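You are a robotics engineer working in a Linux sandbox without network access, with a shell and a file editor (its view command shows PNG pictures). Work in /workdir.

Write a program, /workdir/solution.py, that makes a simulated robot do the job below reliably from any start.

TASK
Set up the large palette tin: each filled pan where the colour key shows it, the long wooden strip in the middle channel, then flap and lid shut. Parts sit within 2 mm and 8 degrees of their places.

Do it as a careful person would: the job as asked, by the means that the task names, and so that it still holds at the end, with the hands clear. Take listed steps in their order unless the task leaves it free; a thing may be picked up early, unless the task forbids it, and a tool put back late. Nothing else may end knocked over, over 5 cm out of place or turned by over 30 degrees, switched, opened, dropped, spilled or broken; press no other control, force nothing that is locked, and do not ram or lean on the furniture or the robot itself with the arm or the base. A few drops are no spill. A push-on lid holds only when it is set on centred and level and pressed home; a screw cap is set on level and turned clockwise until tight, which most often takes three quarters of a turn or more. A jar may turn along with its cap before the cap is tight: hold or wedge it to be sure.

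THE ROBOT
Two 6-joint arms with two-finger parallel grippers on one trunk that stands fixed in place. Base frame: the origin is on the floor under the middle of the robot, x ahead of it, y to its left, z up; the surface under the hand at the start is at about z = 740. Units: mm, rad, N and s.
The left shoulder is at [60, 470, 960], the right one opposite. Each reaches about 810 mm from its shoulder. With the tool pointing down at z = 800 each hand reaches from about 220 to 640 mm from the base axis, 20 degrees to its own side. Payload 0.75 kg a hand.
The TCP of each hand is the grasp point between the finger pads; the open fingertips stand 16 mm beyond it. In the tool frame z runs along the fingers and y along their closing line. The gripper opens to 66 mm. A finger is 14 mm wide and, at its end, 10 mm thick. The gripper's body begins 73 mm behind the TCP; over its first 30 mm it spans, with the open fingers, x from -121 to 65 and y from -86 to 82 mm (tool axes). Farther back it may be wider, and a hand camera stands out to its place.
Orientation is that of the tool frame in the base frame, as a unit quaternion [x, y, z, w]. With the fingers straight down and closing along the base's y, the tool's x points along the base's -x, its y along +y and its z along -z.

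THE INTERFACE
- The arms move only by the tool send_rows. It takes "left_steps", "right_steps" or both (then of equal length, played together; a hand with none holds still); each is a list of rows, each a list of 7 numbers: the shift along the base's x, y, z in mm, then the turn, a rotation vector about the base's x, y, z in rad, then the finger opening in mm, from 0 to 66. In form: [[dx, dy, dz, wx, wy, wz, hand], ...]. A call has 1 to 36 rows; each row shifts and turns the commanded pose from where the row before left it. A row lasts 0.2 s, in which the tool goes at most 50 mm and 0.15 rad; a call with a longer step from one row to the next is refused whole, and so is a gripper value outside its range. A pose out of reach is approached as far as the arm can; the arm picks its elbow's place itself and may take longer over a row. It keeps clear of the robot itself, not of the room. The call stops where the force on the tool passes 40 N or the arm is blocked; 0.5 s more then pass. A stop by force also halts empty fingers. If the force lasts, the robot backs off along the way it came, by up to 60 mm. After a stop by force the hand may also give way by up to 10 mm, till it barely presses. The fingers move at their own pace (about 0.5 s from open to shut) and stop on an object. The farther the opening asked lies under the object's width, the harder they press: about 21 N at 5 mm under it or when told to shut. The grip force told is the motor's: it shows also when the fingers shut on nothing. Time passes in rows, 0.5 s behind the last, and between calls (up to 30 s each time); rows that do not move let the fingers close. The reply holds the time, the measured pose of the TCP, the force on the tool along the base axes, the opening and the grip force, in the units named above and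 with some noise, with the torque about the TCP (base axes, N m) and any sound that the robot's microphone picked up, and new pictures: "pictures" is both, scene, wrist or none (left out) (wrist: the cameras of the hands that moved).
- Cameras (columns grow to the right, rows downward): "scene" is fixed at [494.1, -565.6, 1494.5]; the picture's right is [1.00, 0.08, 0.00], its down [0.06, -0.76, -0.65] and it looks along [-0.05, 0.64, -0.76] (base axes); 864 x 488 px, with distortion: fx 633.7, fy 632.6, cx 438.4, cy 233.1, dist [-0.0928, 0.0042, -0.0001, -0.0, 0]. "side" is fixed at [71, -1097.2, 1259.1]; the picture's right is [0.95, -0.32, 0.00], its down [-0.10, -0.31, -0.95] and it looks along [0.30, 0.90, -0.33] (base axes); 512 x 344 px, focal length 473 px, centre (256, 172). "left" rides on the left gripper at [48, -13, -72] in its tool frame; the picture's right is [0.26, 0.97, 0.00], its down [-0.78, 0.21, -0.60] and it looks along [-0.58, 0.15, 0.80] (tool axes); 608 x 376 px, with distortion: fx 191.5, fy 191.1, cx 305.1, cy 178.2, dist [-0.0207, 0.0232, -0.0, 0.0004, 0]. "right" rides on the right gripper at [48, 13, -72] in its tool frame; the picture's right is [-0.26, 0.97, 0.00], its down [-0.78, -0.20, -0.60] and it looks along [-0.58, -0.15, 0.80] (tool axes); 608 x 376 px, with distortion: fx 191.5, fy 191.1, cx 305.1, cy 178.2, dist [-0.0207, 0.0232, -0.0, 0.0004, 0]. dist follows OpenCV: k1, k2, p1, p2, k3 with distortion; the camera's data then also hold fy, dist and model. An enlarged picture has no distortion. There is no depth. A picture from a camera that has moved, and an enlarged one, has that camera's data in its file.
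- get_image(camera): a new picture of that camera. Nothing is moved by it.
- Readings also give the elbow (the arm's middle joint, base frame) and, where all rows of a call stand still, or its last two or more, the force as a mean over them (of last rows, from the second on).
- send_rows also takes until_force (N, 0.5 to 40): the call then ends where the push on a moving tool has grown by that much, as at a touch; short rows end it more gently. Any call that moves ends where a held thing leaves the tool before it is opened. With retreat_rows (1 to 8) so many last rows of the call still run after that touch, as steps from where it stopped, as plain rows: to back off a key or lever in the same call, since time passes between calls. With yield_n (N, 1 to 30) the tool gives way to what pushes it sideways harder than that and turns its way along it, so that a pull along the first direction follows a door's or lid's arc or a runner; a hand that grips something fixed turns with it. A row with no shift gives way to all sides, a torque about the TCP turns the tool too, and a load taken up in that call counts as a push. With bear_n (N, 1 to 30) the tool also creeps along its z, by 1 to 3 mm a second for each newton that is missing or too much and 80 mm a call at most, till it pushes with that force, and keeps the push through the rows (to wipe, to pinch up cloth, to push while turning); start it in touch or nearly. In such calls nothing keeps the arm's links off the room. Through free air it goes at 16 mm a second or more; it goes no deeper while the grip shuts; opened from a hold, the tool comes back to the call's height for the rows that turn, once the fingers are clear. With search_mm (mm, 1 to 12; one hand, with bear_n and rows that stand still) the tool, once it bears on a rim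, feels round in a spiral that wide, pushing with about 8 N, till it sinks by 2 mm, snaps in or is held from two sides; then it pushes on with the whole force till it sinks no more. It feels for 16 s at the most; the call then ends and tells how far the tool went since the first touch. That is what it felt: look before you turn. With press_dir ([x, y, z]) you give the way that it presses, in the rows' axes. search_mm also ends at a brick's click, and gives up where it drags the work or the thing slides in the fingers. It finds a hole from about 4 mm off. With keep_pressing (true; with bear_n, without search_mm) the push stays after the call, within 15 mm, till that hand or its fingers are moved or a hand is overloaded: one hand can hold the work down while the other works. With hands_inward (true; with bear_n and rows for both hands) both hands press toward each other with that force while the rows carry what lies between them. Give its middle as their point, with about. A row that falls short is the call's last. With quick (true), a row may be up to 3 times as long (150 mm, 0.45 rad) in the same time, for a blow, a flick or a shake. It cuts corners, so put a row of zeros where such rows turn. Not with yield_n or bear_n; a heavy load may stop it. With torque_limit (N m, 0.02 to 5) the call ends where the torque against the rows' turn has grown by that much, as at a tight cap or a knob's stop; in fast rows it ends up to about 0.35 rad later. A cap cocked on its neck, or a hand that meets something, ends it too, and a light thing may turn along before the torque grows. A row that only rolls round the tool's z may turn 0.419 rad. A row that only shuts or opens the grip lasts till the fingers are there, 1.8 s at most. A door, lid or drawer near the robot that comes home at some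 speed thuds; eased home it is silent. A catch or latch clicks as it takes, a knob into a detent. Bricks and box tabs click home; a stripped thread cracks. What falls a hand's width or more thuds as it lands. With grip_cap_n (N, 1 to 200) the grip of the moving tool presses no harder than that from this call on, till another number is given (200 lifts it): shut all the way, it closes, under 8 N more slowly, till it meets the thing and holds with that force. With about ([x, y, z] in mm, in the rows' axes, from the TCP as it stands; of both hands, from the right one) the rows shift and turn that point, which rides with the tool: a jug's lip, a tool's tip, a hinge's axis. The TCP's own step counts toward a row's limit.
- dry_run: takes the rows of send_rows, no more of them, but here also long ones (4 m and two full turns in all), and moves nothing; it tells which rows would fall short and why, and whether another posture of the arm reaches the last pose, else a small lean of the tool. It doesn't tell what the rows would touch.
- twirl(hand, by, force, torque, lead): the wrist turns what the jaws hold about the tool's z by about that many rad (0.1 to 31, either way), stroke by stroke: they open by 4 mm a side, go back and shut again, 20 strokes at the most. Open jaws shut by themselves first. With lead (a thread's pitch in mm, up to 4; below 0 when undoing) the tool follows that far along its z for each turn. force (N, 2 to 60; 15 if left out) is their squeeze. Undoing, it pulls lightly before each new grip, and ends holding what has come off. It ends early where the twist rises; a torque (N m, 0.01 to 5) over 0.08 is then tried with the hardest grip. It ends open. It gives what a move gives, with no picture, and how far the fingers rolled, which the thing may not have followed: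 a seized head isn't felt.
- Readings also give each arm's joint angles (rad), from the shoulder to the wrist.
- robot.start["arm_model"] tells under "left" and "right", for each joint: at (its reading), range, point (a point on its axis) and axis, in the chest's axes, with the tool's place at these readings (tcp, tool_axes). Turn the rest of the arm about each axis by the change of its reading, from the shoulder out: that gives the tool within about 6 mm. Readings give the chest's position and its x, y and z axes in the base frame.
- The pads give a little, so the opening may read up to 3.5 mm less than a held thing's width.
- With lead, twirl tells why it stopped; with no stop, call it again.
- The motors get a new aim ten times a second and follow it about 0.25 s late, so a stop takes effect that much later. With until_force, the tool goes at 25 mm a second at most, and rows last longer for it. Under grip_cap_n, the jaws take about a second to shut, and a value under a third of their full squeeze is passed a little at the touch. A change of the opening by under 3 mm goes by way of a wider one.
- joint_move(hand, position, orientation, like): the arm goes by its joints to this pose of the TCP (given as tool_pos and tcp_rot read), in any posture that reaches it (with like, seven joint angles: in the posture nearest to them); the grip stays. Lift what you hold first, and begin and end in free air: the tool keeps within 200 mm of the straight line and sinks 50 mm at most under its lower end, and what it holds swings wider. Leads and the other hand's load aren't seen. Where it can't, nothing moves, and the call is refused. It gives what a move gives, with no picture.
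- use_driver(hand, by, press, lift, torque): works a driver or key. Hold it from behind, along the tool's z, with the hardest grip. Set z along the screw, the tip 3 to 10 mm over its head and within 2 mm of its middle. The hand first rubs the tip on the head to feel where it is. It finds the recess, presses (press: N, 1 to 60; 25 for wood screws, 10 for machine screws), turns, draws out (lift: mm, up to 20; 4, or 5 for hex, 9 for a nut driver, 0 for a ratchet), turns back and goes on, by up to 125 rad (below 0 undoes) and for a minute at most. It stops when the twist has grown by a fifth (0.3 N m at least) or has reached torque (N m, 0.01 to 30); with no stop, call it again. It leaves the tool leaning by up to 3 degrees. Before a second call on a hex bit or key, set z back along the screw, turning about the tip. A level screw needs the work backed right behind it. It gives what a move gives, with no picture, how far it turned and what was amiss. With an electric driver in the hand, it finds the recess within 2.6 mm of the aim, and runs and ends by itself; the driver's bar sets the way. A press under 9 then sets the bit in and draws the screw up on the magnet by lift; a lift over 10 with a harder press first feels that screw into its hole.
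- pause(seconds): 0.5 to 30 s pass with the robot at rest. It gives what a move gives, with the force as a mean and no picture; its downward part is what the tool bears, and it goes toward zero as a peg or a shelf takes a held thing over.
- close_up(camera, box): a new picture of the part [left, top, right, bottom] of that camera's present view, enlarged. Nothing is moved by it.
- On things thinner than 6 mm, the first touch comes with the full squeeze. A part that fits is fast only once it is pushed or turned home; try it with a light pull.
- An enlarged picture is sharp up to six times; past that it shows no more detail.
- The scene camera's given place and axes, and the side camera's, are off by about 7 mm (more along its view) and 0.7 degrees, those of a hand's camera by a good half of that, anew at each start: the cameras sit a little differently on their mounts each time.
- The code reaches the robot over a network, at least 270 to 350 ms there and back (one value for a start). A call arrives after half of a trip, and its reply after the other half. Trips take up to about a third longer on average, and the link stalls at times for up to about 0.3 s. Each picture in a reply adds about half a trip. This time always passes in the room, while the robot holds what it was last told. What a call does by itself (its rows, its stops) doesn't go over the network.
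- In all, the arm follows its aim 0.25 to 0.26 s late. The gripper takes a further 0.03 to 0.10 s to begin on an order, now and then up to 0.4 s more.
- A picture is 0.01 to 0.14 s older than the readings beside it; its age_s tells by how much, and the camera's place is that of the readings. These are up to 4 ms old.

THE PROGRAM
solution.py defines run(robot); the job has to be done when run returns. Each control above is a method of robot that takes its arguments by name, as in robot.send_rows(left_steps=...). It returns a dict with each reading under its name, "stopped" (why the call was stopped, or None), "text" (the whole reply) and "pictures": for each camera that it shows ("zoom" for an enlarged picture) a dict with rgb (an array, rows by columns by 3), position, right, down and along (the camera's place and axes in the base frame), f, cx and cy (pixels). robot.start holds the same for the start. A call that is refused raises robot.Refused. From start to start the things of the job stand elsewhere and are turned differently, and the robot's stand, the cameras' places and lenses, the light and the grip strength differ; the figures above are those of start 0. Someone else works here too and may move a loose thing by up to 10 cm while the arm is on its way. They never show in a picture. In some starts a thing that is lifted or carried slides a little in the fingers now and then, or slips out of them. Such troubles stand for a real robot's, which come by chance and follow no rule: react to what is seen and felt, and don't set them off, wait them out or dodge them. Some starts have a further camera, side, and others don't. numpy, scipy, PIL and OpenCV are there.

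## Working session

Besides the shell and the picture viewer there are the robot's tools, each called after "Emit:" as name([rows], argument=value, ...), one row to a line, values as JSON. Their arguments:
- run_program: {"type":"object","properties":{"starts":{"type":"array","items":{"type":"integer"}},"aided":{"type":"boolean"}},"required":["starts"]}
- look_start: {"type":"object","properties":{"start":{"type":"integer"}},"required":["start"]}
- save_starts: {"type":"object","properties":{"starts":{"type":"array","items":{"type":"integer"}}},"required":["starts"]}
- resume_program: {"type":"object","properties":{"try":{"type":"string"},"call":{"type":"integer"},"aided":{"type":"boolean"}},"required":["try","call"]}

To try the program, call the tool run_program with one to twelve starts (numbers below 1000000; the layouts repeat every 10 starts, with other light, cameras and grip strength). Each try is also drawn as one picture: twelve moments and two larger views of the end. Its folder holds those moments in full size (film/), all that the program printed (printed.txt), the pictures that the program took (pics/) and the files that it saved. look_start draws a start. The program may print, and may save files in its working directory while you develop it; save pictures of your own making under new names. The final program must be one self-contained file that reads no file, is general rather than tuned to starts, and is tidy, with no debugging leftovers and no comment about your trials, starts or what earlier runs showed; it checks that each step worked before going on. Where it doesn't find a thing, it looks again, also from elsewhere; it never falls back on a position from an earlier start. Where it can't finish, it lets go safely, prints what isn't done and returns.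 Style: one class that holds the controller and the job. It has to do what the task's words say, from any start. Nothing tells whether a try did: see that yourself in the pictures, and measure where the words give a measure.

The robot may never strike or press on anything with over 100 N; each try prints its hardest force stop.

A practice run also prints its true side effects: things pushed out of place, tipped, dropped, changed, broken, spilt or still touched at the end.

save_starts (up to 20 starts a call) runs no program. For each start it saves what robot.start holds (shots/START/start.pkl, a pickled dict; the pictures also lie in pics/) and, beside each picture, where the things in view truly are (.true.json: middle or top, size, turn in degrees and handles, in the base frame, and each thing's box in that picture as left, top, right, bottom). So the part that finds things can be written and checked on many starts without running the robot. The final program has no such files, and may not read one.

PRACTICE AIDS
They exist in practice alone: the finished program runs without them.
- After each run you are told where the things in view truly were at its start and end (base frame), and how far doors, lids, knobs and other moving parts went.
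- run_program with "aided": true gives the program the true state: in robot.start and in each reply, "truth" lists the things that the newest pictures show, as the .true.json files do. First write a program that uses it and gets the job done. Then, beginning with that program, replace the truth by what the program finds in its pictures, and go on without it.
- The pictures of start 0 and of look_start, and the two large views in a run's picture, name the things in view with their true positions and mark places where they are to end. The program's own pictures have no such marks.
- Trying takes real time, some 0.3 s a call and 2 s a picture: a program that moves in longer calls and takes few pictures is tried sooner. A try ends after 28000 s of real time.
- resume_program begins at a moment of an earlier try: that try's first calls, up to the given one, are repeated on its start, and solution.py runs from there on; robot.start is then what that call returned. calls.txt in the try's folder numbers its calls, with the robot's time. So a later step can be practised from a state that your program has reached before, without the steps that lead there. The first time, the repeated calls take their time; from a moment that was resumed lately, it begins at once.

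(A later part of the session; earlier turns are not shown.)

```bash
cd /workdir && ls && wc -l src/* && cat build.sh && cat exp/z3.py && cat exp/z2.py
```

```text
__pycache__
an1.py
an2.py
an3.py
an4.py
base.py
build.sh
data
dev1.py
e.py
exp
fit0.py
kin.py
lg.sh
mont.py
my
off.py
ov.py
pics
runs
sc.py
shots
solution.py
src
src_v1
src_v2
src_v3
src_v4
src_v5
src_v6
start0
t1.py
t10.py
t11.py
t12.py
t13.py
t14.py
t15.py
t16.py
t17.py
t18.py
t19.py
t2.py
t20.py
t21.py
t22.py
t23.py
t24.py
t25.py
t26.py
t27.py
t28.py
t29.py
t3.py
t30.py
t31.py
t32.py
t33.py
t34.py
t35.py
t36.py
t37.py
t38.py
t39.py
t4.py
t40.py
t41.py
t42.py
t43.py
t44.py
t45.py
t46.py
t47.py
t48.py
t49.py
t5.py
t50.py
t51.py
t52.py
t53.py
t54.py
t6.py
t7.py
t8.py
t9.py
tt.py
   156 src/p1_geom.py
   177 src/p2_edges.py
   541 src/p3_models.py
   273 src/p4_motion.py
   371 src/p5_seeing.py
   169 src/p6_plan.py
   179 src/p7_handling.py
   183 src/p8_leaves.py
   154 src/p9_job.py
  2203 total
#!/bin/bash
# ./build.sh            -> final solution.py ;  ./build.sh exp/x.py -> dev build with that experiment
cd /workdir
if [ -z "$1" ]; then cat src/p[1-9]_*.py > solution.py; else cat src/p[1-9]_*.py exp/dev.py "$@" > solution.py; fi
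python3 -m py_compile solution.py && wc -l solution.py


class DEV(DEV):
    def true(s, thing):
        T = [t for t in s.robot.now or [] if ('pan' if thing.half == PAN else 'strip') in t['name']]
        t = min(T, key=lambda t: np.hypot(*(t['centre'][:2] - thing.pose[:2, 3])), default=None)
        s.say('    NOW', thing.place, apply(thing.pose, (0, 0, 5)), 'up', thing.pose[:3, 2], 'yaw %.0f' % np.degrees(np.arctan2(thing.pose[1, 0], thing.pose[0, 0])), t and (t['centre'], t.get('yaw'), t.get('size')))
    def tumble(s, thing, width, turn):
        boxes = s.obstacles(without=thing)
        picks = [p for p in s.picks(thing, thing.pose, False, boxes) if p.way.width == width]
        moves = (s.best_move(picks, spot @ lying(PAN, rot(turn)), boxes, False) for spot in islice(s.free_spots(thing), 200))
        move = next(filter(None, moves), None)
        if move: s.carry_out(thing, move); s.true(thing)
        return move
    def right(s, thing):
        for k in range(4):
            if not tumbled(thing.pose): return
            move = s.righting_move(thing)
            if move is None: s.say('NO MOVE'); return
            s.attempts[thing.place] = 0; s.carry_out(thing, move); s.true(thing)
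    def experiment(s):
        s.prepare(); stage = 0
        for thing in sorted([t for t in s.loose if t.half == PAN], key=lambda t: abs(t.pose[0, 3] - 400)):
            if stage < 3 and s.tumble(thing, 30, (1.2, 0, 0)):
                if stage > 0 and tumbled(thing.pose):
                    x, y, z = apply(thing.pose, (0, 0, 5))
                    s.carry_out(thing, s.touch(np.array([x, y, 2 * z - TABLE]), -1.8 * (TABLE - z) * thing.pose[:3, 2], 0.0, s.obstacles(without=thing))); s.true(thing)
                s.right(thing); stage += 1
            elif stage == 3 and s.tumble(thing, 19, (0, 1.28, 0)):
                s.right(thing); stage += 1
        thing = [t for t in s.loose if t.half == STRIP][0]
        for k in range(3):
            move = s.relay_move(thing)
            if not move or not s.pick(thing, move): break
            hand = move.hand; t = shifted(move.target, (0, 0, 60)) @ inverse(thing.hold); s.travel(hand, t)
            for sign in (1, -1):
                t = shifted(move.target @ pose(ry(sign * 1.15)), (0, 0, 62)) @ inverse(thing.hold)
                if s.reachable(hand, t) and s.room_clear(t, 30, 22): break
            else: s.say('no roll'); s.put_aside(hand); s.follow_up(hand, thing); continue
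            s.go(hand, t); s.set_gap(hand, 40); s.held[hand] = None; thing.pose = move.target
            s.go(hand, shifted(move.target, (0, 0, 90)) @ inverse(thing.hold))
            s.follow_up(hand, thing); thing = [t for t in s.loose if t.half == STRIP][0]; s.true(thing)
            if tumbled(thing.pose): s.right(thing); break


class DEV(DEV):
    def experiment(s):
        s.prepare()
        thing = min(s.loose, key=lambda t: np.hypot(*(t.pose[:2, 3] - (605, -10))))
        for k in range(4):
            if thing.place in s.seated: break
            move = s.seating_move(thing) or s.relay_move(thing) or s.freeing_move(thing)
            s.carry_out(thing, move)
            s.say([(t['centre'], t.get('yaw')) for t in s.robot.now or [] if 'pan' in t['name'] and t['centre'][0] > 540])
            if getattr(move, 'way', None): break
```

```bash
cd /workdir && cat src/p9_job* src/p7_handling*
```

```text
    # ---- The job ----------------------------------------------------------------------------------

    def due(self):
        """The known parts whose turn it is: the pans, and the strip once they are all in."""
        pans_in = all(place in self.seated for place in self.key)
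        return [thing for thing in self.loose if thing.place is not None and self.attempts[thing.place] < 20
                and (thing.half == PAN or pans_in)]

    def under_flap(self, thing):
        _, low, high = self.leaf_box("flap", 0)
        return on_table(thing.pose) and separation([part_box(thing.pose, thing.half)],
                                                   [(self.tin(), low * (1, 1, 0), high)]) < 6

    def next_move(self):
        """The next part to handle and its move, or None. What lies astray in the tin comes first."""
        fallen = [thing for thing in self.due() if tumbled(thing.pose)]
        due = [thing for thing in self.due() if not tumbled(thing.pose)]
        astray = [thing for thing in due if not on_table(thing.pose)]
        in_the_open = [thing for thing in due if not self.under_flap(thing)]
        waiting = [part_box(thing.pose, thing.half) for thing in in_the_open if thing.half == PAN]
        in_the_way = [thing for thing in self.loose if thing.half == STRIP and self.attempts[thing.place] < 3
                      and waiting and separation([part_box(thing.pose, STRIP)], waiting) < 14]
        for things, plan in ((astray, self.homing_move), (astray, self.seating_move), (astray, self.relay_move),
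                             (astray, self.freeing_move), (fallen, self.righting_move), (due, self.seating_move),
                             (due, self.relay_move), (in_the_way, self.relay_move),
                             (in_the_open + in_the_way, self.freeing_move)):
            moves = []
            for thing in things:
                move = plan(thing)
                if move is not None:
                    moves.append((thing, move))
                    if move.cost < 2.5:
                        break
            if moves:
                return min(moves, key=lambda pair: pair[1].cost)
        return None

    def carry_out(self, thing, move):
        """Make a move, and see where the part has come to lie. If it takes many, something unseen may be in the way."""
        self.attempts.update((thing.place, move.name))
        move.action(thing, move)
        self.follow_up(move.hand, thing)
        if thing.place not in self.seated and self.attempts[thing.place] % 4 == 0:
            self.survey()

    def follow_up(self, hand, thing):
        """Find a part where it should be, or else wherever it is."""
        self.forget(thing)
        local, inside = apply(inverse(self.tin()), thing.pose[:3, 3]), self.in_tin(thing.pose)
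        found = self.locate(hand, thing, thing.pose[:3, 3])
        if inside and not found:
            self.find_tin(hand)
            found = self.locate(hand, thing, apply(self.tin(), local))
        if not found:
            self.survey()
            self.search_for(thing)

    def search_for(self, thing):
        """Look closely for a missing part: at white things on the table, in the tin and on its leaves."""
        on_tin = apply(self.tin(), list(product((0, -97, 105), (-40, 40), [0])))
        for point in chain(self.white_spots() if thing.half == PAN else (), on_tin):
            if self.known(thing.place) or self.locate(self.nearest(point), thing, point):
                return

    def search_everywhere(self):
        """Look farther out on the table, and on the tin, for the parts that are missing."""
        self.survey(lanes=(260, 90))
        for place in SEATS:
            half = STRIP if place == "strip" else PAN
            self.search_for(SimpleNamespace(place=place, half=half, tint=self.key.get(place, 0)))

    def clear_under_flap(self):
        """Stand the flap up, move what lies under it out into the open, and lay it back."""
        if all(map(self.known, SEATS)) and not any(map(self.under_flap, self.loose)):
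            return
        self.set_leaf("flap", UPRIGHT)
        self.survey()
        for _ in range(12):
            covered = [thing for thing in self.loose if thing.place is not None and self.under_flap(thing)]
            moves = ((thing, plan(thing)) for plan in (self.relay_move, self.freeing_move) for thing in covered)
            choice = next((pair for pair in moves if pair[1] is not None), None)
            if choice is None:
                break
            self.carry_out(*choice)
        self.set_leaf("flap", 0.0)

    def all_sit(self):
        """Whether every part is in its place, by a fresh look at them all."""
        if len(self.seated) == len(SEATS):
            hand = self.nearest(self.tin()[:3, 3])
            views = self.two_views(hand, apply(self.tin(), (0, 0, 14)), 85)
            for thing in list(self.seated.values()):
                thing.pose = self.seat(thing.place)
                if not views or self.fit_seated(views, thing).share < 0.75:
                    self.follow_up(hand, thing)
        return len(self.seated) == len(SEATS)

    def fill(self):
        """Put the pans and then the strip into the tin."""
        remedies = [self.clear_under_flap, self.search_everywhere] * 3
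        while not self.all_sit():
            choice = self.next_move()
            if choice is not None:
                self.carry_out(*choice)
            elif remedies:
                remedies.pop(0)()
            else:
                raise RuntimeError("some parts could not be found or seated")

    def prepare(self):
        """Calibrate both arms, read the key and find the parts."""
        for hand in HANDS:
            self.anchor(hand, PARKED[hand])
        for hand in HANDS:
            self.calibrate(hand)
        self.read_key()
        self.survey()

    def shut(self):
        """Shut the flap and then the lid."""
        self.set_leaf("flap", SHUT)
        self.clicked = False
        self.set_leaf("lid", SHUT)
        self.press_lid()

    def undone(self):
        """What is still to do, in words."""
        left = [f"pan {place + 1} of the key is not in its place" for place in range(len(SLOTS))
                if place not in self.seated]
        left += [] if "strip" in self.seated else ["the strip is not in its channel"]
        return left + [f"the {name} is not shut" for name in LEAVES if self.angle[name] != SHUT]

    def leave(self):
        """Set down what is held, and take both hands clear."""
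        for hand in sorted(HANDS, key=self.parked):
            if self.held[hand] is not None:
                self.put_aside(hand)
            self.set_gap(hand, OPEN, grip_cap_n=200)
            self.park(hand)

    def work(self):
        """Do the job, or as much of it as can be done, and tell what is left."""
        for steps in ((self.prepare, self.fill, self.shut), (self.leave,)):
            try:
                for step in steps:
                    step()
            except (RuntimeError, self.robot.Refused) as trouble:
                print("Stopped:", trouble)
        print("Not done: " + "; ".join(self.undone()) if self.undone() else "The tin is filled and shut.")


def run(robot):
    PaletteJob(robot).work()

    # ---- Picking up and putting down --------------------------------------------------------------

    def lower(self, hand, end, height, tolerance):
        """Lower the fingertips to a pose from a hover this high over it. Returns whether the arm went freely."""
        return (self.settle(hand, shifted(end, (0, 0, height)), FINGERTIP, (tolerance, 2.0))
                and self.sink(hand, FINGERTIP, self.too_high(hand, end)))

    def reach_down(self, hand, end, height, tolerance):
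        """Lower the fingertips all the way to a pose. Returns whether nothing held them up."""
        free = self.lower(hand, end, height, tolerance)
        if free and 1 < self.too_high(hand, end) < 4:
            free = self.sink(hand, FINGERTIP, self.too_high(hand, end))
        return free and self.too_high(hand, end) < 1.8

    def too_high(self, hand, end):
        return (apply(self.tool(hand), FINGERTIP) - apply(end, FINGERTIP))[2]

    def rise(self, hand, gap=None):
        """Go straight up, slowly at first; once the fingers are clear they may open to a gap."""
        t = self.tool(hand)
        heights = np.r_[3, 7, 12, np.linspace(18, over(t)[2, 3] - t[2, 3], 3)]
        gaps = [self.gap[hand]] * 4 + [gap or self.gap[hand]] * 2
        return self.follow(hand, [self.motors_for(hand, shifted(t, (0, 0, z))) for z in heights], 2, gaps)

    def refit(self, hand, thing, at):
        """The pose of a part that should lie near a pose, from a close picture; None if it isn't there."""
        view = self.view_of(hand, square(shifted(at, (0, 0, 6)), thing.half[0] + 14, thing.half[1] + 14))
        tilt, boxes = 0.004 if on_table(at) else 0.02, self.obstacles(without=thing)
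        fit = best_fit((fit_part([view], thing.half, shifted(at, (x, y, 0)), (6, 6, 0.1, tilt, tilt, 0.15),
                                 (4, 2.5, 1.2), boxes) for x, y in product((0, -4, 4), repeat=2)), at)
        fit = fit_part([view], thing.half, fit.pose, (2, 2, 0.3, tilt, tilt, 0.05), (1.2, 0.6, 0.6), boxes)
        return fit.pose if fit.count >= 30 and resembles(view, fit, thing) else None

    def holding(self, hand):
        return abs(self.reading[hand + "_finger_gap"] - (self.held[hand].width - 1.5)) < 3.5

    def pick(self, thing, move):
        """Lift a part. Returns whether the hand holds it."""
        hand, hold = move.hand, move.way.hold
        self.gap[hand] = move.gap
        source = self.refit(hand, thing, move.source) if self.travel(hand, over(move.source @ inverse(hold))) else None
        if source is None:
            return False
        thing.pose, t = source, source @ inverse(hold)
        if self.strain(hand, t, move.gap, self.obstacles(without=thing), -1.5) == np.inf:
            return False
        if not self.reach_down(hand, t, 13, (move.gap - move.way.width) / 7):
            self.rise(hand)
            return False
        thing.hold, thing.width = inverse(self.tool(hand)) @ source, move.way.width
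        thing.hold[1, 3] = hold[1, 3]
        self.set_gap(hand, move.way.width - 7)
        self.held[hand] = thing
        self.forget(thing)
        return self.rise(hand) and self.holding(hand)

    def forget(self, thing):
        self.loose = [other for other in self.loose if other is not thing]
        self.seated.pop(thing.place, None)

    def check_hold(self, hand):
        """Measure how the hand holds its part, which may have slid or tipped between the pads."""
        thing, tool = self.held[hand], self.tool(hand)
        top = tool @ thing.hold @ pose(position=(0, 0, PART_HEIGHT))
        view = self.view_of(hand, square(top, thing.half[0] + 8, thing.half[1] + 8), margin=0)
        pivot, along = pose(position=FINGERTIP), np.abs(thing.hold[0, :3]).round()
        spread = np.r_[(1, 1, 2) + 2 * along, 0.08 + 0.12 * along[1], 0.08 + 0.12 * along[0], 0.04]
        tip = 0.2 if thing.half == PAN else 0.06
        guesses = [tool @ pivot @ pose(ry(pitch), (x, 0, 0)) @ inverse(pivot) @ thing.hold
                   for pitch, x in product((0, tip, -tip), (0, 3, -3))]
        fit = best_fit((fit_part([view], thing.half, guess, spread, (2.5, 1.5, 0.8, 0.6), shaded=whitish(thing))
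                        for guess in guesses), guesses[0])
        if fit.share > 0.55:
            thing.hold = inverse(tool) @ fit.pose

    def tin_near(self, hand, place):
        """The tin's pose, from a close picture round a place in it; None if it doesn't show there."""
        thing = self.held[hand]
        view = self.view_of(hand, square(shifted(self.seat(place), (0, 0, 12)), 65, 55 + 0.6 * thing.half[1]))
        cover(view, corners(part_box(self.tool(hand) @ thing.hold, thing.half)), 1.5)
        return self.see_tin(view)

    def let_go(self, hand, opening):
        """Open the fingers by so much more than the part's width, and go up."""
        thing, self.held[hand] = self.held[hand], None
        thing.pose = self.tool(hand) @ thing.hold
        self.set_gap(hand, thing.width + opening)
        self.rise(hand, 50)

    def put_down(self, hand, spot):
        """Leave the held part on the table, if it can be brought there."""
        thing = self.held[hand]
        if self.travel(hand, over(spot @ inverse(thing.hold))) and self.holding(hand):
            self.check_hold(hand)
            if self.lower(hand, shifted(spot, (0, 0, 1)) @ inverse(thing.hold), 8, 3) and self.holding(hand):
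                self.let_go(hand, 10)

    def put_aside(self, hand):
        """Leave the held part wherever there is room, or note where it has left the hand."""
        thing, boxes = self.held[hand], self.obstacles()
        spots = (end for spot in self.free_spots(thing) for end in both_ways(spot)
                 if self.strain(hand, end @ inverse(thing.hold), thing.width + 10, boxes, 3) < 4)
        for spot in chain(islice(spots, 0, 60, 15), [thing.pose]) if self.holding(hand) else ():
            self.put_down(hand, spot)
            if self.held[hand] is None or not self.holding(hand):
                break
        if self.held[hand] is not None:
            self.let_go(hand, 10)

    def put_in(self, hand, local):
        """Let the held part down at a pose in the tin's frame, once pictures show that it hovers right over it."""
        def aim(height):
            return shifted(tin @ local, (0, 0, height)) @ inverse(thing.hold)

        def miss():
            return np.abs(apply(self.tool(hand) @ thing.hold, ends) - apply(tin @ local, ends))[:, :2].max()

        def drop():
            return self.release_height(thing, local, self.tin_boxes() + [TIN_RIBS]) + SPARE

        thing, tin, blind = self.held[hand], self.tin(), False
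        ends, tolerance = [(0, s * thing.half[1], 0) for s in (-1, 1)], 1.2 if thing.half == PAN else 0.7
        for attempt in range(9):
            close, hover = attempt > 0 and miss() < 7, max(14, drop() + 3)
            there = (self.settle(hand, aim(hover), apply(thing.hold, ends), (0.7 * tolerance, 2.0)) if close
                     else self.travel(hand, aim(hover + 10)))
            if not (there and self.holding(hand)):
                return
            seen = self.tin_near(hand, thing.place)
            if seen is None and not blind:
                close, point = False, self.seat(thing.place)[:3, 3]
                blind = self.look_from(hand, point, 150, yaw_of(self.tool(hand) @ pose(ry(np.pi))), 0.3)
                seen = self.tin_near(hand, thing.place)
                if seen is None:
                    self.find_tin(hand)
                    seen, blind = self.tin(), False
            tin = tin if seen is None else seen
            self.check_hold(hand)
            if close and miss() < tolerance * (0.9 + attempt / 10):
                height = drop()
                if self.sink(hand, thing.hold[:3, 3], max(0, self.too_high(hand, aim(height)))) and self.holding(hand):
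                    self.let_go(hand, 5 if height > 5 else 8)
                return

    def transfer(self, thing, move):
        """Pick a part up and put it where the move says, or else aside."""
        local = inverse(self.tin()) @ move.target
        if self.pick(thing, move):
            if move.seating:
                self.put_in(move.hand, local)
            else:
                self.put_down(move.hand, move.target)
        if self.held[move.hand] is not None:
            self.put_aside(move.hand)

    def press(self, touch, depth=PRESS):
        """Press shut fingertips down and draw them along, as a touch says. A stretched arm is sent deeper."""
        hand = touch.hand
        depth *= max(1.0, np.hypot(*(touch.first[:3, 3] - self.shoulder[hand])[:2]) / 500) ** 2
        first, last = shifted(touch.first, -depth * UP), shifted(touch.last, -depth * UP)
        self.gap[hand] = 0
        if self.travel(hand, over(touch.first)):
            if self.lower(hand, first, depth + 6, 2):
                step = max(1.5, np.linalg.norm((last - first)[:3, 3]) / 12)
                self.follow(hand, [self.motors_for(hand, t) for t in self.line(hand, first, last, step)], 2)
            self.rise(hand, 50)

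    def drag(self, thing, move):
        """Draw a part along under the fingertips."""
        if on_table(thing.pose):
            self.gap[move.hand] = 0
            seen = self.refit(move.hand, thing, thing.pose) if self.travel(move.hand, over(move.first)) else None
            if seen is None:
                return
            shift, thing.pose = (seen - thing.pose)[:3, 3], seen
            move.first, move.last = shifted(move.first, shift), shifted(move.last, shift)
        self.press(move)
        thing.pose = move.last @ inverse(move.first) @ thing.pose
```

```bash
cd /workdir && cat src/p6_plan* src/p5_seeing*
```

```text
    # ---- Planning ---------------------------------------------------------------------------------

    def seat(self, place):
        """The pose of a part in its place."""
        return self.tin() @ SEATS[place]

    def strain(self, hand, t, gap, boxes, margin):
        """How awkward it is for a hand to come down to a pose from above; infinite if it can't."""
        q = self.motors_for(hand, t)
        if not (in_range(q) and self.reachable(hand, shifted(t, (0, 0, CROSSING - t[2, 3])))
                and self.room_clear(t, gap, LOW_BODY)
                and all(self.things_clear(shifted(t, (0, 0, z)), gap, boxes, margin) for z in (0, 14, 30))):
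            return np.inf
        return awkwardness(q) + 3 * (not self.room_clear(t, gap))

    def release_height(self, load, at, boxes):
        """How near to its seat a part can be brought before the fingers would meet the tin or what is in it."""
        t = at @ inverse(load.hold)
        return next((z for z in np.arange(0.6, 14, 0.6)
                     if self.things_clear(shifted(t, (0, 0, z)), load.width + 5, boxes, 0.8)), 14.0)

    def picks(self, thing, at, final, boxes):
        """The ways in which either hand can lift a part from a pose, the plainest first."""
        if separation([room_over(at, thing.half, 8)], boxes) < -1.5:
            return
        for way, hand, source in product(grips(thing.half, final), HANDS, both_ways(at)):
            name = (thing.place, hand, way.width, way.lean)
            if self.attempts[name] >= 3:
                continue
            for gap, margin, extra in ((way.width + 12, 2, 0), (way.width + 6, 0.8, 1.5)):
                cost = self.strain(hand, source @ inverse(way.hold), gap, boxes, margin)
                if cost < np.inf:
                    yield SimpleNamespace(hand=hand, way=way, source=source, gap=gap, name=name,
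                                          cost=way.cost + cost + extra + self.attempts[name])
                    break

    def best_move(self, picks, target, boxes, seating):
        """The plainest of these picks that can put the part down at the target, or None."""
        best, (opening, margin) = None, (5, 0.5) if seating else (12, 4)
        for pick in picks:
            if best is not None and pick.way.cost + 0.1 * seating > best.cost:
                break
            for end in both_ways(target):
                t = end @ inverse(pick.way.hold)
                if not self.reachable(pick.hand, t):
                    continue
                drop = self.release_height(pick.way, end, boxes) if seating else 0
                cost = pick.cost + drop / 6 + self.strain(pick.hand, shifted(t, (0, 0, drop)),
                                                          pick.way.width + opening, boxes, margin)
                tin_in_view = abs(apply(inverse(self.tin()) @ t, (35, 0, 0))[1]) < 83
                cost += 1.2 * (seating and not tin_in_view)
                if cost < (np.inf if best is None else best.cost):
                    best = SimpleNamespace(**{**vars(pick), "cost": cost}, target=end, seating=seating,
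                                           action=self.transfer)
        return best

    def seating_move(self, thing, at=None):
        """How a part can go straight into its place, from where it lies or from a pose, with the flap open."""
        angle, self.angle["flap"] = self.angle["flap"], 0.0
        boxes = self.obstacles(without=thing)
        self.angle["flap"] = angle
        picks = self.picks(thing, thing.pose if at is None else at, True, boxes)
        return self.best_move(picks, self.seat(thing.place), boxes, True)

    def room_round(self, points):
        """How far the bare table reaches round these points."""
        room = GROUND_CELL * cv2.distanceTransform(self.bare.astype(np.uint8), cv2.DIST_L2, 3)
        return sample(room, (np.atleast_2d(points)[None, :, :2] - GROUND[0, 0, :2]) / GROUND_CELL)[0]

    def free_spots(self, thing):
        """Poses on the bare table, clear of the open tin and the other parts, that a part may be left at."""
        tin, points = self.tin(), GROUND[::4, ::4].reshape(-1, 3)
        boxes = [part_box(other.pose, other.half) for other in self.loose if other is not thing]
        boxes.append((tin, np.array([-150, -90, 0]), np.array([160, 90, PART_HEIGHT])))
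        room = self.room_round(points)
        reach = np.max([np.linalg.norm(points - shoulder, axis=1) for shoulder in self.shoulder.values()], axis=0)
        detour = np.linalg.norm(points - tin[:3, 3], axis=1) + np.linalg.norm(points - thing.pose[:3, 3], axis=1)
        for index in np.argsort(reach + 0.3 * detour - 2 * np.minimum(room, 36)):
            for yaw in np.radians((0, 90, 45, 135, 22, 68, 112, 158)) if room[index] > 20 else ():
                t = flat_pose(*points[index], yaw_of(tin) + yaw)
                if (separation([part_box(t, thing.half)], boxes) > 14
                        and self.room_round(apply(t, RIMS[thing.half])).min() > 11):
                    yield t

    def relay_move(self, thing):
        """How a part can be moved to a spot from where it can go into its place, or else nearer to one."""
        boxes = self.obstacles(without=thing)
        picks, moves = list(islice(self.picks(thing, thing.pose, False, boxes), 30)), []
        for index, spot in enumerate(islice(self.free_spots(thing), 500) if picks else ()):
            move = self.best_move(picks, spot, boxes, False)
            if move is not None:
                onward = self.seating_move(thing, spot)
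                move.cost += 20 + index / 100 if onward is None else onward.cost
                moves.append(move)
                if sum(move.cost < 20 for move in moves) >= 8 or len(moves) > 40:
                    break
        return min(moves, key=lambda move: move.cost, default=None)

    def touch(self, point, shift, turn, boxes):
        """The plainest way to set shut fingertips on a point and to shift and turn it, or None.

        They keep their hold on it only while they lean by less than half a right angle.
        """
        best, motion = None, pose(rz(turn), point + shift) @ pose(position=-point)
        for lean, heading, hand in product((0, 0.12, -0.12, 0.25, -0.25, 0.4, 0.55, 0.68, 0.73), range(16), HANDS):
            if best is not None and 4 * lean ** 2 > best.cost:
                break
            axes, name = tool_axes(yaw_of(self.tin()) + heading * np.pi / 8, lean), (hand, heading, lean)
            first = pose(axes, point - axes @ (FINGERTIP + (np.sign(lean) * PAD_HALF_WIDTH, 0, 0)))
            cost = 4 * lean ** 2 + 0.2 * self.attempts[name] + self.strain(hand, first, 0, boxes, 0.5)
            if cost < (np.inf if best is None else best.cost) and self.strain(hand, motion @ first, 0, boxes, -4) < 9:
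                best = SimpleNamespace(hand=hand, first=first, last=motion @ first, cost=cost, name=name,
                                       action=self.drag)
        return best

    def dragging(self, thing, shift, turn=0.0):
        """How a part can be drawn along under the fingertips."""
        point = apply(thing.pose, (0, 0, PART_HEIGHT))
        point[2] = (point[2] + corners(part_box(thing.pose, thing.half))[:, 2].max()) / 2
        return self.touch(point, shift, turn, self.obstacles(without=thing))

    def homing_move(self, thing, within=8):
        """How a part that lies in the tin this near to its place can be drawn off the ribs into it."""
        off = self.off_seat(thing)
        if not self.in_tin(thing.pose) or np.hypot(*off[:2, 3]) > within:
            return None
        way = self.tin()[:3, :3] @ np.r_[off[:2, 2] * thing.half - off[:2, 3], 0]
        return self.dragging(thing, unit(way) * min(np.linalg.norm(way) + 4, 24), -1.3 * yaw_of(off))

    def freeing_move(self, thing):
        """How a part that no hand can pick up can be drawn to where one can."""
        if not on_table(thing.pose):
            return self.homing_move(thing, np.inf)
        boxes, options = self.obstacles(without=thing), []
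        if next(self.picks(thing, thing.pose, False, boxes), None) is not None:
            return None
        least = min(3, separation([part_box(thing.pose, thing.half)], boxes))
        for length, angle in product((30, 45, 65, 90), np.arange(16) * np.pi / 8):
            way = rz(angle)[:, 0]
            swept = [part_box(shifted(thing.pose, u * length * way), thing.half) for u in np.linspace(0.2, 1, 5)]
            if separation(swept, boxes) >= least and self.room_round(swept[-1][0][:3, 3] + 10 * way)[0] > 8:
                costs = [pick.cost for pick in islice(self.picks(thing, swept[-1][0], False, boxes), 4)]
                options += [(min(costs) + length / 30, length * way)] if costs else []
        moves = (self.dragging(thing, shift) for _, shift in sorted(options, key=lambda option: option[0]))
        return next(filter(None, moves), None)

    def righting_move(self, thing):
        """How a tumbled part can be tilted so far that it falls a quarter turn toward upright as it is let go.

        If it can't from where it lies, it is brought within easier reach.
        """
        tumble = max(TUMBLES[thing.half], key=lambda t: t[2, :3] @ thing.pose[2, :3])
        *half, middle = np.abs(tumble[:3, :3]).round() @ (*thing.half, PART_HEIGHT / 2)
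        top = shifted(thing.pose @ inverse(tumble), (0, 0, 2 * middle - PART_HEIGHT))
        boxes, spots = self.obstacles(without=thing), list(islice(self.free_spots(thing), 0, 160, 3))
        picks = list(self.picks(SimpleNamespace(half=tuple(half), place=thing.place), top, False, boxes))
        turn = np.array([1.35, 0, 0]) if tumble[2, 2] < -0.5 else 0.85 * np.cross(tumble[:3, 2], UP)
        for share, drop in ((1, 0), (0.88, 22), (0, 0))[::1 + (thing.half == PAN)]:
            tilted, moves = shifted(lying(thing.half, rot(share * turn) @ tumble[:3, :3]), drop * UP), []
            for pick, spot in product(picks, chain(*map(both_ways, spots))):
                way = SimpleNamespace(**{**vars(pick.way), "hold": pick.way.hold @ inverse(pick.source) @ thing.pose})
                cost = pick.cost + self.strain(pick.hand, spot @ tilted @ inverse(way.hold), way.width + 12, boxes, 4)
                if cost < np.inf:
                    moves.append(SimpleNamespace(**{**vars(pick), "way": way, "source": thing.pose, "cost": cost},
                                                 target=spot @ tilted, seating=False, action=self.transfer))
            if moves:
                return min(moves, key=lambda move: move.cost)
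        return None

    # ---- Looking and calibrating ------------------------------------------------------------------

    def view_of(self, hand, points, margin=1.5):
        """An enlarged picture round these points from a hand's camera, with the fingers masked by a margin."""
        lens, camera = self.lens[hand], self.camera(hand)
        local = apply(inverse(camera), points)
        flat = local[:, :2] / np.maximum(local[:, 2:], 20)
        off_axis = np.minimum(np.sum(flat ** 2, axis=1, keepdims=True), 2.5)
        flat *= 1 + lens["dist"][0] * off_axis + lens["dist"][1] * off_axis ** 2
        pixels, size = lens["f"] * flat + (lens["cx"], lens["cy"]), np.array(lens["rgb"].shape[1::-1])
        low, high = np.clip([pixels.min(axis=0), pixels.max(axis=0)], 0, size * (1, 0.6))
        half = size * np.clip(((high - low) / size).max() / 2, 1 / 12, 0.32)
        middle = np.clip((low + high) / 2, half, size - half)
        box = np.r_[middle - half, middle + half].round().astype(int).tolist()
        view = make_view(self.robot.close_up(camera=hand, box=box)["pictures"]["zoom"], camera)
        view.hand, view.motors = hand, self.motors(hand)
        for backs in ((0, 50), (50, 80)) if margin else ():
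            for finger in finger_points(self.reading[hand + "_finger_gap"], backs):
                cover(view, apply(self.tool(hand), finger), margin)
        return view

    def look_from(self, hand, point, distance, heading, lean=0.0, unlike=()):
        """Take a hand's camera to see a point, as nearly from this distance, heading and lean as it can.

        The line of sight is to differ from those of the views in unlike.
        """
        options = product((1, 1.25, 1.6), (0, 0.3, -0.3, 0.6, -0.6, 1, -1, 1.6, -1.6), np.arange(-3, 7) * 0.14)
        boxes, mount = self.obstacles(), self.mount(hand)
        for far, turn, tip in sorted(options, key=lambda o: 2 * o[0] + abs(o[1]) + 1.5 * abs(o[2] - lean)):
            axes = tool_axes(heading + turn, tip)
            t = pose(axes, point - axes @ apply(mount, far * distance * SIGHT))
            sight = unit(point - (t @ mount)[:3, 3])
            if (all(sight @ unit(point - view.camera[:3, 3]) < 0.88 for view in unlike)
                    and t[2, 3] > HOVER - 5 and self.reachable(hand, t) and self.room_clear(t, OPEN)
                    and self.things_clear(t, OPEN, boxes, 14, self.held[hand]) and self.travel(hand, t)):
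                return True
        return False

    def sighting(self, view, fit, predict, wobble):
        """A fitted pose in the camera's frame, with predict(state) for what the calibration makes of it."""
        return SimpleNamespace(pose=inverse(view.camera) @ fit.pose, predict=predict,
                               used=np.r_[self.part(view.hand), np.arange(24, len(self.state))[-3:]],
                               noise=fit_noise(fit, view, wobble))

    def weigh(self, sighting):
        """How the prediction misses a sighting, in its axes, and how that changes with the calibration."""
        def miss(state):
            t = inverse(sighting.pose) @ sighting.predict(state)
            return np.r_[t[:3, 3], rotvec(t)]

        now, slope = miss(self.state), np.zeros((6, len(self.state)))
        for i in sighting.used:
            slope[:, i] = (miss(self.state + 1e-5 * (np.arange(len(self.state)) == i)) - now) / 1e-5
        return now, slope

    def unsure(self, predict):
        """The doubt (mm and rad, its own axes) in a pose that the calibration predicts."""
        _, slope = self.weigh(SimpleNamespace(pose=predict(self.state), predict=predict, used=range(len(self.state))))
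        return np.sqrt(np.diag(slope @ self.doubt @ slope.T))

    def surprise(self, sighting):
        miss, slope = self.weigh(sighting)
        return miss @ np.linalg.solve(slope @ self.doubt @ slope.T + sighting.noise, miss)

    def learn(self, sighting):
        """Fit the calibration anew to its first and its latest sightings."""
        self.sightings.append(sighting)
        del self.sightings[20:-20]
        prior = np.r_[ARM_DOUBT, ARM_DOUBT, np.tile((1e4, 1e4, 1e2), self.stands)] ** -2
        for _ in range(8):
            information, pull = np.diag(prior), -prior * self.state
            for seen in self.sightings:
                miss, slope = self.weigh(seen)
                weight = np.linalg.inv(seen.noise)
                weight /= 1 + miss @ weight @ miss / 40
< truncated lines 246-289 >
... if it isn't there."""
        eye, ray, spread = view.camera[:3, 3], view.camera[:3, :3] @ SIGHT, (25, 25, 15, 0.06, 0.06, 0.15)
        top = top_view(view, TABLE + 12, eye + ray * (TABLE - eye[2]) / ray[2], 330, 3.0)
        outer, fits = np.concatenate([BODY_EDGES, LEAF_EDGES["flap", 0.0], LEAF_EDGES["lid", 0.0]]), []
        for _, t in tin_places(top):
            t = fit_pose([view], lambda eye: showing(outer, eye), shifted(t, -12 * UP), spread, (12, 8, 5, 3)).pose
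            fits.append(fit_pose([view], self.tin_edges(), t, spread, (2, 1, 0.6)))
        fit = fits and self.fit_tin(view, best_fit(fits).pose, spread, 25, 0.05)
        return fit if fits and fit.share > 0.75 and fit.count > 200 else None

    def see_tin(self, view, search=False):
        """The tin's pose as this view gives it, or None. The calibration learns from it."""
        def predictor(stand):
            return lambda state: inverse(self.camera(view.hand, view.motors, state)) @ self.tin(state, stand)

        def credible(fit):
            near = np.abs(fit.pose - self.tin())[:2, 3].max() < 9
            return fit.count >= 60 and fit.share >= (0.62 if near else 0.76) + 0.1 * (fit.count < 100)

        fit = None
        if self.stands:
            spread = self.unsure(predictor(-1)) + (4, 4, 0.8, 0.004, 0.004, 0.04)
            scopes = ((28, 0.155), (130, 0.35))[:1 + search]
            fit = next(filter(credible, (self.fit_tin(view, self.tin(), spread, *scope) for scope in scopes)), None)
        if search and (fit is None or fit.share < 0.8) and not any(self.angle.values()):
            fit = max(filter(None, (fit, self.search_tin(view))), key=lambda fit: fit.score, default=None)
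        if fit is None:
            return None
        if not self.stands or self.surprise(self.sighting(view, fit, predictor(-1), WOBBLE)) > 40:
            self.state = np.r_[self.state, fit.pose[:2, 3], yaw_of(fit.pose)]
        sighting = self.sighting(view, fit, predictor(self.stands - 1), WOBBLE)
        self.learn(sighting)
        view.camera = self.camera(view.hand, view.motors)
        return view.camera @ sighting.pose

    def inward(self, hand):
        """The heading from a hand's own side of the table to the other."""
        return -np.sign(self.shoulder[hand][1]) * np.pi / 2

    def find_tin(self, hand):
        """Look over the table from one place after another till the tin is found."""
        middle = self.tin()[:3, 3] if self.stands else np.array([420.0, 0.0, TABLE])
        side = np.sign(self.shoulder[hand][1])
        for turn, (x, y) in product((1, 0.4), ((0, 0), (0, 100), (0, -100), (0, 200), (-60, 50), (60, -50))):
            point = middle + (x, side * y, 0)
            if self.look_from(hand, point, 350, turn * self.inward(hand)):
                view = self.view_of(hand, square(pose(position=point), 240, 150), margin=4)
                if self.see_tin(view, search=True) is not None:
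                    return
        raise RuntimeError("the tin was not found")

    def calibrate(self, hand):
        """Find the arm's and its camera's true geometry by looking at the tin from all round."""
        self.find_tin(hand)
        placed_fingers, inward = self.find_fingers(hand), self.inward(hand)
        for distance, turn, lean in ((290, 0, 0.1), (250, -1, -0.3), (210, 0.5, 0.6), (190, 1, 0), (160, 1, 0.45)):
            tin = self.tin()
            if self.look_from(hand, tin[:3, 3], distance, turn * inward, lean):
                if self.see_tin(self.view_of(hand, square(tin, 110, 100), margin=3), search=True) is None:
                    self.find_tin(hand)
                placed_fingers = placed_fingers or self.find_fingers(hand)
        if not placed_fingers:
            raise RuntimeError(f"the {hand} hand's fingers could not be made out in its camera")

    def read_key(self):
        """Read the colours from the key inside the lid."""
        for turn in (0, 0.4, -0.4, 1.0):
            card = self.tin() @ pose(position=SWATCHES.mean(axis=0))
            hand = self.nearest(card[:3, 3])
            if self.look_from(hand, card[:3, 3], 270, wrap(yaw_of(card), np.pi) + turn, 0.1):
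                view = self.view_of(hand, square(card, 75, 95))
                tin = self.see_tin(view)
                if tin is None:
                    self.find_tin(hand)
                    continue
                for place, swatch in enumerate(SWATCHES):
                    colour, white = (colour_at(view, tin @ pose(position=swatch - (x, 0, 0)), 7, 5) for x in (0, 20))
                    if colour is not None and white is not None:
                        self.key[place] = tint(colour, white)
            if len(self.key) == len(SLOTS):
                return
        raise RuntimeError("the colour key could not be read")

    # ---- Seeing the parts -------------------------------------------------------------------------

    def parts_in(self, view, half, centre, half_size):
        """The parts of a size that lie on the table round a point, as this view shows them."""
        top, found = top_view(view, TABLE + PART_HEIGHT, centre, half_size, 0.7 if half == PAN else 1.5), []
        for rating, t in pan_places(top) if half == PAN else strip_places(top):
            if rating > 0.28 and not self.in_tin(t, 4):
                fit = fit_part([view], half, shifted(t, (0, 0, -PART_HEIGHT)), (3, 3, 1.5, 0.006, 0.006, 0.12),
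                               (3, 3, 2), moved(self.tin(), self.tin_boxes()))
                colour = pan_tint(view, fit.pose) if half == PAN else 0
                if fit.share > 0.42 and colour is not None:
                    found.append(SimpleNamespace(pose=flat_pose(*fit.pose[:2, 3], TABLE, yaw_of(fit.pose)), half=half,
                                                 tint=colour, rating=rating, place="strip" if half == STRIP else None))
        return found

    def note(self, found):
        """Add what was found with bare table round it to the loose parts, each part as it showed best."""
        def on_bare(thing):
            ring = outline(thing.half[0] + 12, thing.half[1] + 12, 10, 0, 5)[:, 0]
            return np.mean(self.room_round(apply(thing.pose, ring)) > 1)

        for new in sorted(found, key=lambda thing: -thing.rating * on_bare(thing)):
            if new.half == STRIP:
                again = self.known("strip")
            else:
                again = any(old.half == PAN and np.hypot(*(old.pose - new.pose)[:2, 3]) < 16 for old in self.loose)
            if not again and on_bare(new) > 0.12 and new.pose[0, 3] < self.card_foot:
                self.loose.append(new)

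    def known(self, place):
        return place in self.seated or any(thing.place == place for thing in self.loose)

    def scan(self, hand, point, heading, distance=330):
        """Look at a stretch of the table and note its colours. Returns the parts that show on it."""
        if not self.look_from(hand, point, distance, heading):
            return []
        reach = distance / 330
        view = self.view_of(hand, square(flat_pose(*point, heading), 75 * reach, 130 * reach))
        self.see_tin(view)
        pans = self.parts_in(view, PAN, point, 175 * reach)
        for box in moved(self.tin(), [TIN_BODY, *map(self.leaf_box, LEAVES)]):
            cover(view, corners(box), 0)
        seen = cv2.erode(in_sight(view, GROUND).astype(np.uint8), np.ones((3, 3))) > 0
        self.ground[seen] = sample(cv2.GaussianBlur(view.rgb, (0, 0), 2), project(view, GROUND))[seen]
        return pans + self.parts_in(view, STRIP, point, 240 * reach)

    def survey(self, lanes=(115,)):
        """Look over the table afresh, along lanes at these distances on either side of the tin."""
        hands = sorted(HANDS, key=self.parked)
        self.find_tin(hands[0])
        self.loose, self.ground[:] = [thing for thing in self.loose if not on_table(thing.pose)], np.nan
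        tin, found = self.tin(), []
        for hand, lane, x in product(hands, lanes, (275, 385, 495, 605)):
            side = np.sign(self.shoulder[hand][1])
            found += self.scan(hand, np.array([x, tin[1, 3] + side * lane, TABLE]), -0.26 * side)
        for point in apply(tin, [(-100, -40, 0), (-100, 40, 0)]) if self.angle["flap"] else ():
            found += self.scan(self.nearest(point), point, yaw_of(tin), 240)
        self.map_table()
        self.note(found)
        self.assign()

    def map_table(self):
        """Mark where the table is bare, and find the foot of the standing key behind it."""
        shade = np.log(self.ground + 10)
        hue = shade - shade.mean(axis=2, keepdims=True)
        x, y, _ = np.moveaxis(apply(inverse(self.tin()), GROUND), 2, 0)
        beside = (np.abs(x) < 130) & (np.abs(np.abs(y) - 130) < 35)
        self.bare = np.linalg.norm(hue - np.nanmedian(hue[beside], axis=0), axis=2) < 0.1
        share = self.bare[np.abs(GROUND[:, 0, 1] - self.tin()[1, 3]) < 170].mean(axis=0)
        self.card_foot = max(GROUND[0, share > 0.25, 0].max(initial=0), NEAREST_CARD - 30)

    def white_spots(self):
        """Where the map of the table has something white and as small as a pan, yet no part is known."""
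        pale = np.nan_to_num(self.ground).min(axis=2)
        white = (pale > 1.4 * np.median(pale[self.bare])) & (pale > 0.75 * self.ground.max(axis=2))
        count, labels = cv2.connectedComponents(white.astype(np.uint8))
        spots = [GROUND[labels == k].mean(axis=0) for k in range(1, count) if 8 < np.sum(labels == k) < 90]
        ring = outline(32, 32, 31, 0, 5)[:, 0]
        return [spot for spot in spots if np.mean(self.room_round(spot + ring) > 1) > 0.4
                and all(np.linalg.norm(spot - thing.pose[:3, 3]) > 22 for thing in self.loose)]

    def assign(self):
        """Give each loose pan the open place whose colour on the key suits it, if one does."""
        pans = [thing for thing in self.loose if thing.half == PAN]
        places = [place for place in self.key if place not in self.seated]
        cost = np.array([np.linalg.norm(pan.tint - self.key[place]) for pan in pans for place in places])
        cost = np.minimum(cost, SAME_TINT).reshape(len(pans), len(places))
        for pan in pans:
            pan.place = None
        for row, column in zip(*linear_sum_assignment(cost)):
            if cost[row, column] < SAME_TINT:
                pans[row].place = places[column]

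    def two_views(self, hand, point, half_size):
        """Views of a point from above and from aslant. In the tin, only those that it shows in, and placed by it."""
        views, bearing, inside = [], self.bearing(hand, point), self.in_tin(pose(position=point))
        across = bearing + wrap(yaw_of(self.tin()) - bearing, np.pi)
        for heading, lean in ((bearing, 0.0), (across, 0.6), (bearing + 0.6, 0.3), (bearing - 0.6, 0.3)):
            if len(views) < 2 and self.look_from(hand, point, 115 + 0.9 * half_size, heading, lean, views):
                view = self.view_of(hand, square(pose(position=point), half_size, half_size))
                view.tin = self.see_tin(view)
                if view.tin is not None or not inside:
                    views.append(view)
        for view in views if inside else ():
            view.camera = self.tin() @ inverse(view.tin) @ view.camera
        return views

    def fit_seated(self, views, thing):
        """Fit a part as lying flat in its place."""
        return fit_part(views, thing.half, self.seat(thing.place), (1, 1, 0.05, 0.001, 0.001, 0.03), (2, 1, 0.5),
                        self.obstacles(without=thing) if thing.half == STRIP else ())

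    def guesses(self, view, thing, point):
        """Poses from which to fit a part that lies round a point, maybe raised and tilted by what is under it."""
        eye, top = view.camera[:3, 3], top_view(view, point[2], point, 60 + thing.half[1], 1.0)
        if thing.half == PAN:
            taken = [self.seat(place) for place in self.seated] + [other.pose for other in self.loose]
            rims = [place for place in pan_places(top) if all(np.hypot(*(place[1] - t)[:2, 3]) > 6 for t in taken)]
            places, tilts = paint_places(top, thing.tint) + rims[:3], (0.25, 0.2)
        else:
            places, tilts = strip_places(top), (0.05, 0.2)
            for x, y in product((0, 3, -3), (3, -3, 8, -8)) if self.in_tin(pose(position=point)) else ():
                yield self.seat("strip") @ pose(rot((0.035 * np.sign(y), 0, 0)), (x, y, 2.7 + abs(x)))
        for (_, t), z, tilt in product(places, (11, 16, 21, 27), ((0, 0), (1, 0), (-1, 0), (0, 1), (0, -1))):
            t = shifted(t, (eye - t[:3, 3]) * (TABLE + z - t[2, 3]) / (eye[2] - t[2, 3]))
            yield t @ pose(rot(np.r_[np.multiply(tilt, tilts), 0])) @ pose(position=(0, 0, -PART_HEIGHT))

    def locate(self, hand, thing, point):
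        """Find a part near a point, however it lies, and note it as seated or loose. Returns whether it showed."""
        def like_it(fit):
            return (resembles(views[0], fit, thing) and colour_at(views[0], shifted(fit.pose, 10 * UP), 7, 7) is not None
                    and separation([part_box(shifted(fit.pose, 3 * UP), thing.half)], boxes) > -4)

        point = np.array([*point[:2], TABLE + 14])
        views, boxes = self.two_views(hand, point, 45 + 0.6 * thing.half[1]), self.obstacles(without=thing)
        if not views:
            return False
        fits = [self.fit_seated(views, thing)]
        fits[0].score *= 1.15
        if fits[0].share < 0.85 or not like_it(fits[0]):
            fits += [fit_part(views, thing.half, guess, (3, 3, 3, 0.2, 0.2, 0.15), (3, 2, 1, 0.5), boxes)
                     for guess in self.guesses(views[0], thing, point)]
        fit = next(filter(like_it, sorted(fits, key=lambda fit: -fit.score)), None)
        if not self.in_tin(pose(position=point), -20) and (fit is None or fit.share < 0.75):
            t = fit_tumbled(views, thing.half, point, boxes)
            if t is not None and (fit is None or t[2, 2] > -0.5):
                thing.pose = t
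                self.loose.append(thing)
                return True
        if fit is None:
            return False
        thing.pose, flat = fit.pose, flat_pose(*fit.pose[:2, 3], TABLE, yaw_of(fit.pose))
        alone = separation([room_over(flat, thing.half, 0)], boxes) > 2
        if not self.in_tin(flat) and (alone or (fit.pose[2, 3] < TABLE + 6 and fit.pose[2, 2] > 0.98)):
            thing.pose = flat
        if self.sits(thing):
            thing.seat = inverse(self.tin()) @ thing.pose
            self.seated[thing.place] = thing
        else:
            self.loose.append(thing)
        return True

    def off_seat(self, thing):
        """A part's pose relative to its seat."""
        return max(both_ways(inverse(self.seat(thing.place)) @ thing.pose), key=lambda t: t[0, 0])

    def sits(self, thing):
        t = self.off_seat(thing)
        return np.abs(t[:2, 3]).max() < 2 and apply(t, RIMS[thing.half])[:, 2].max() < PART_HEIGHT + 2.2
```

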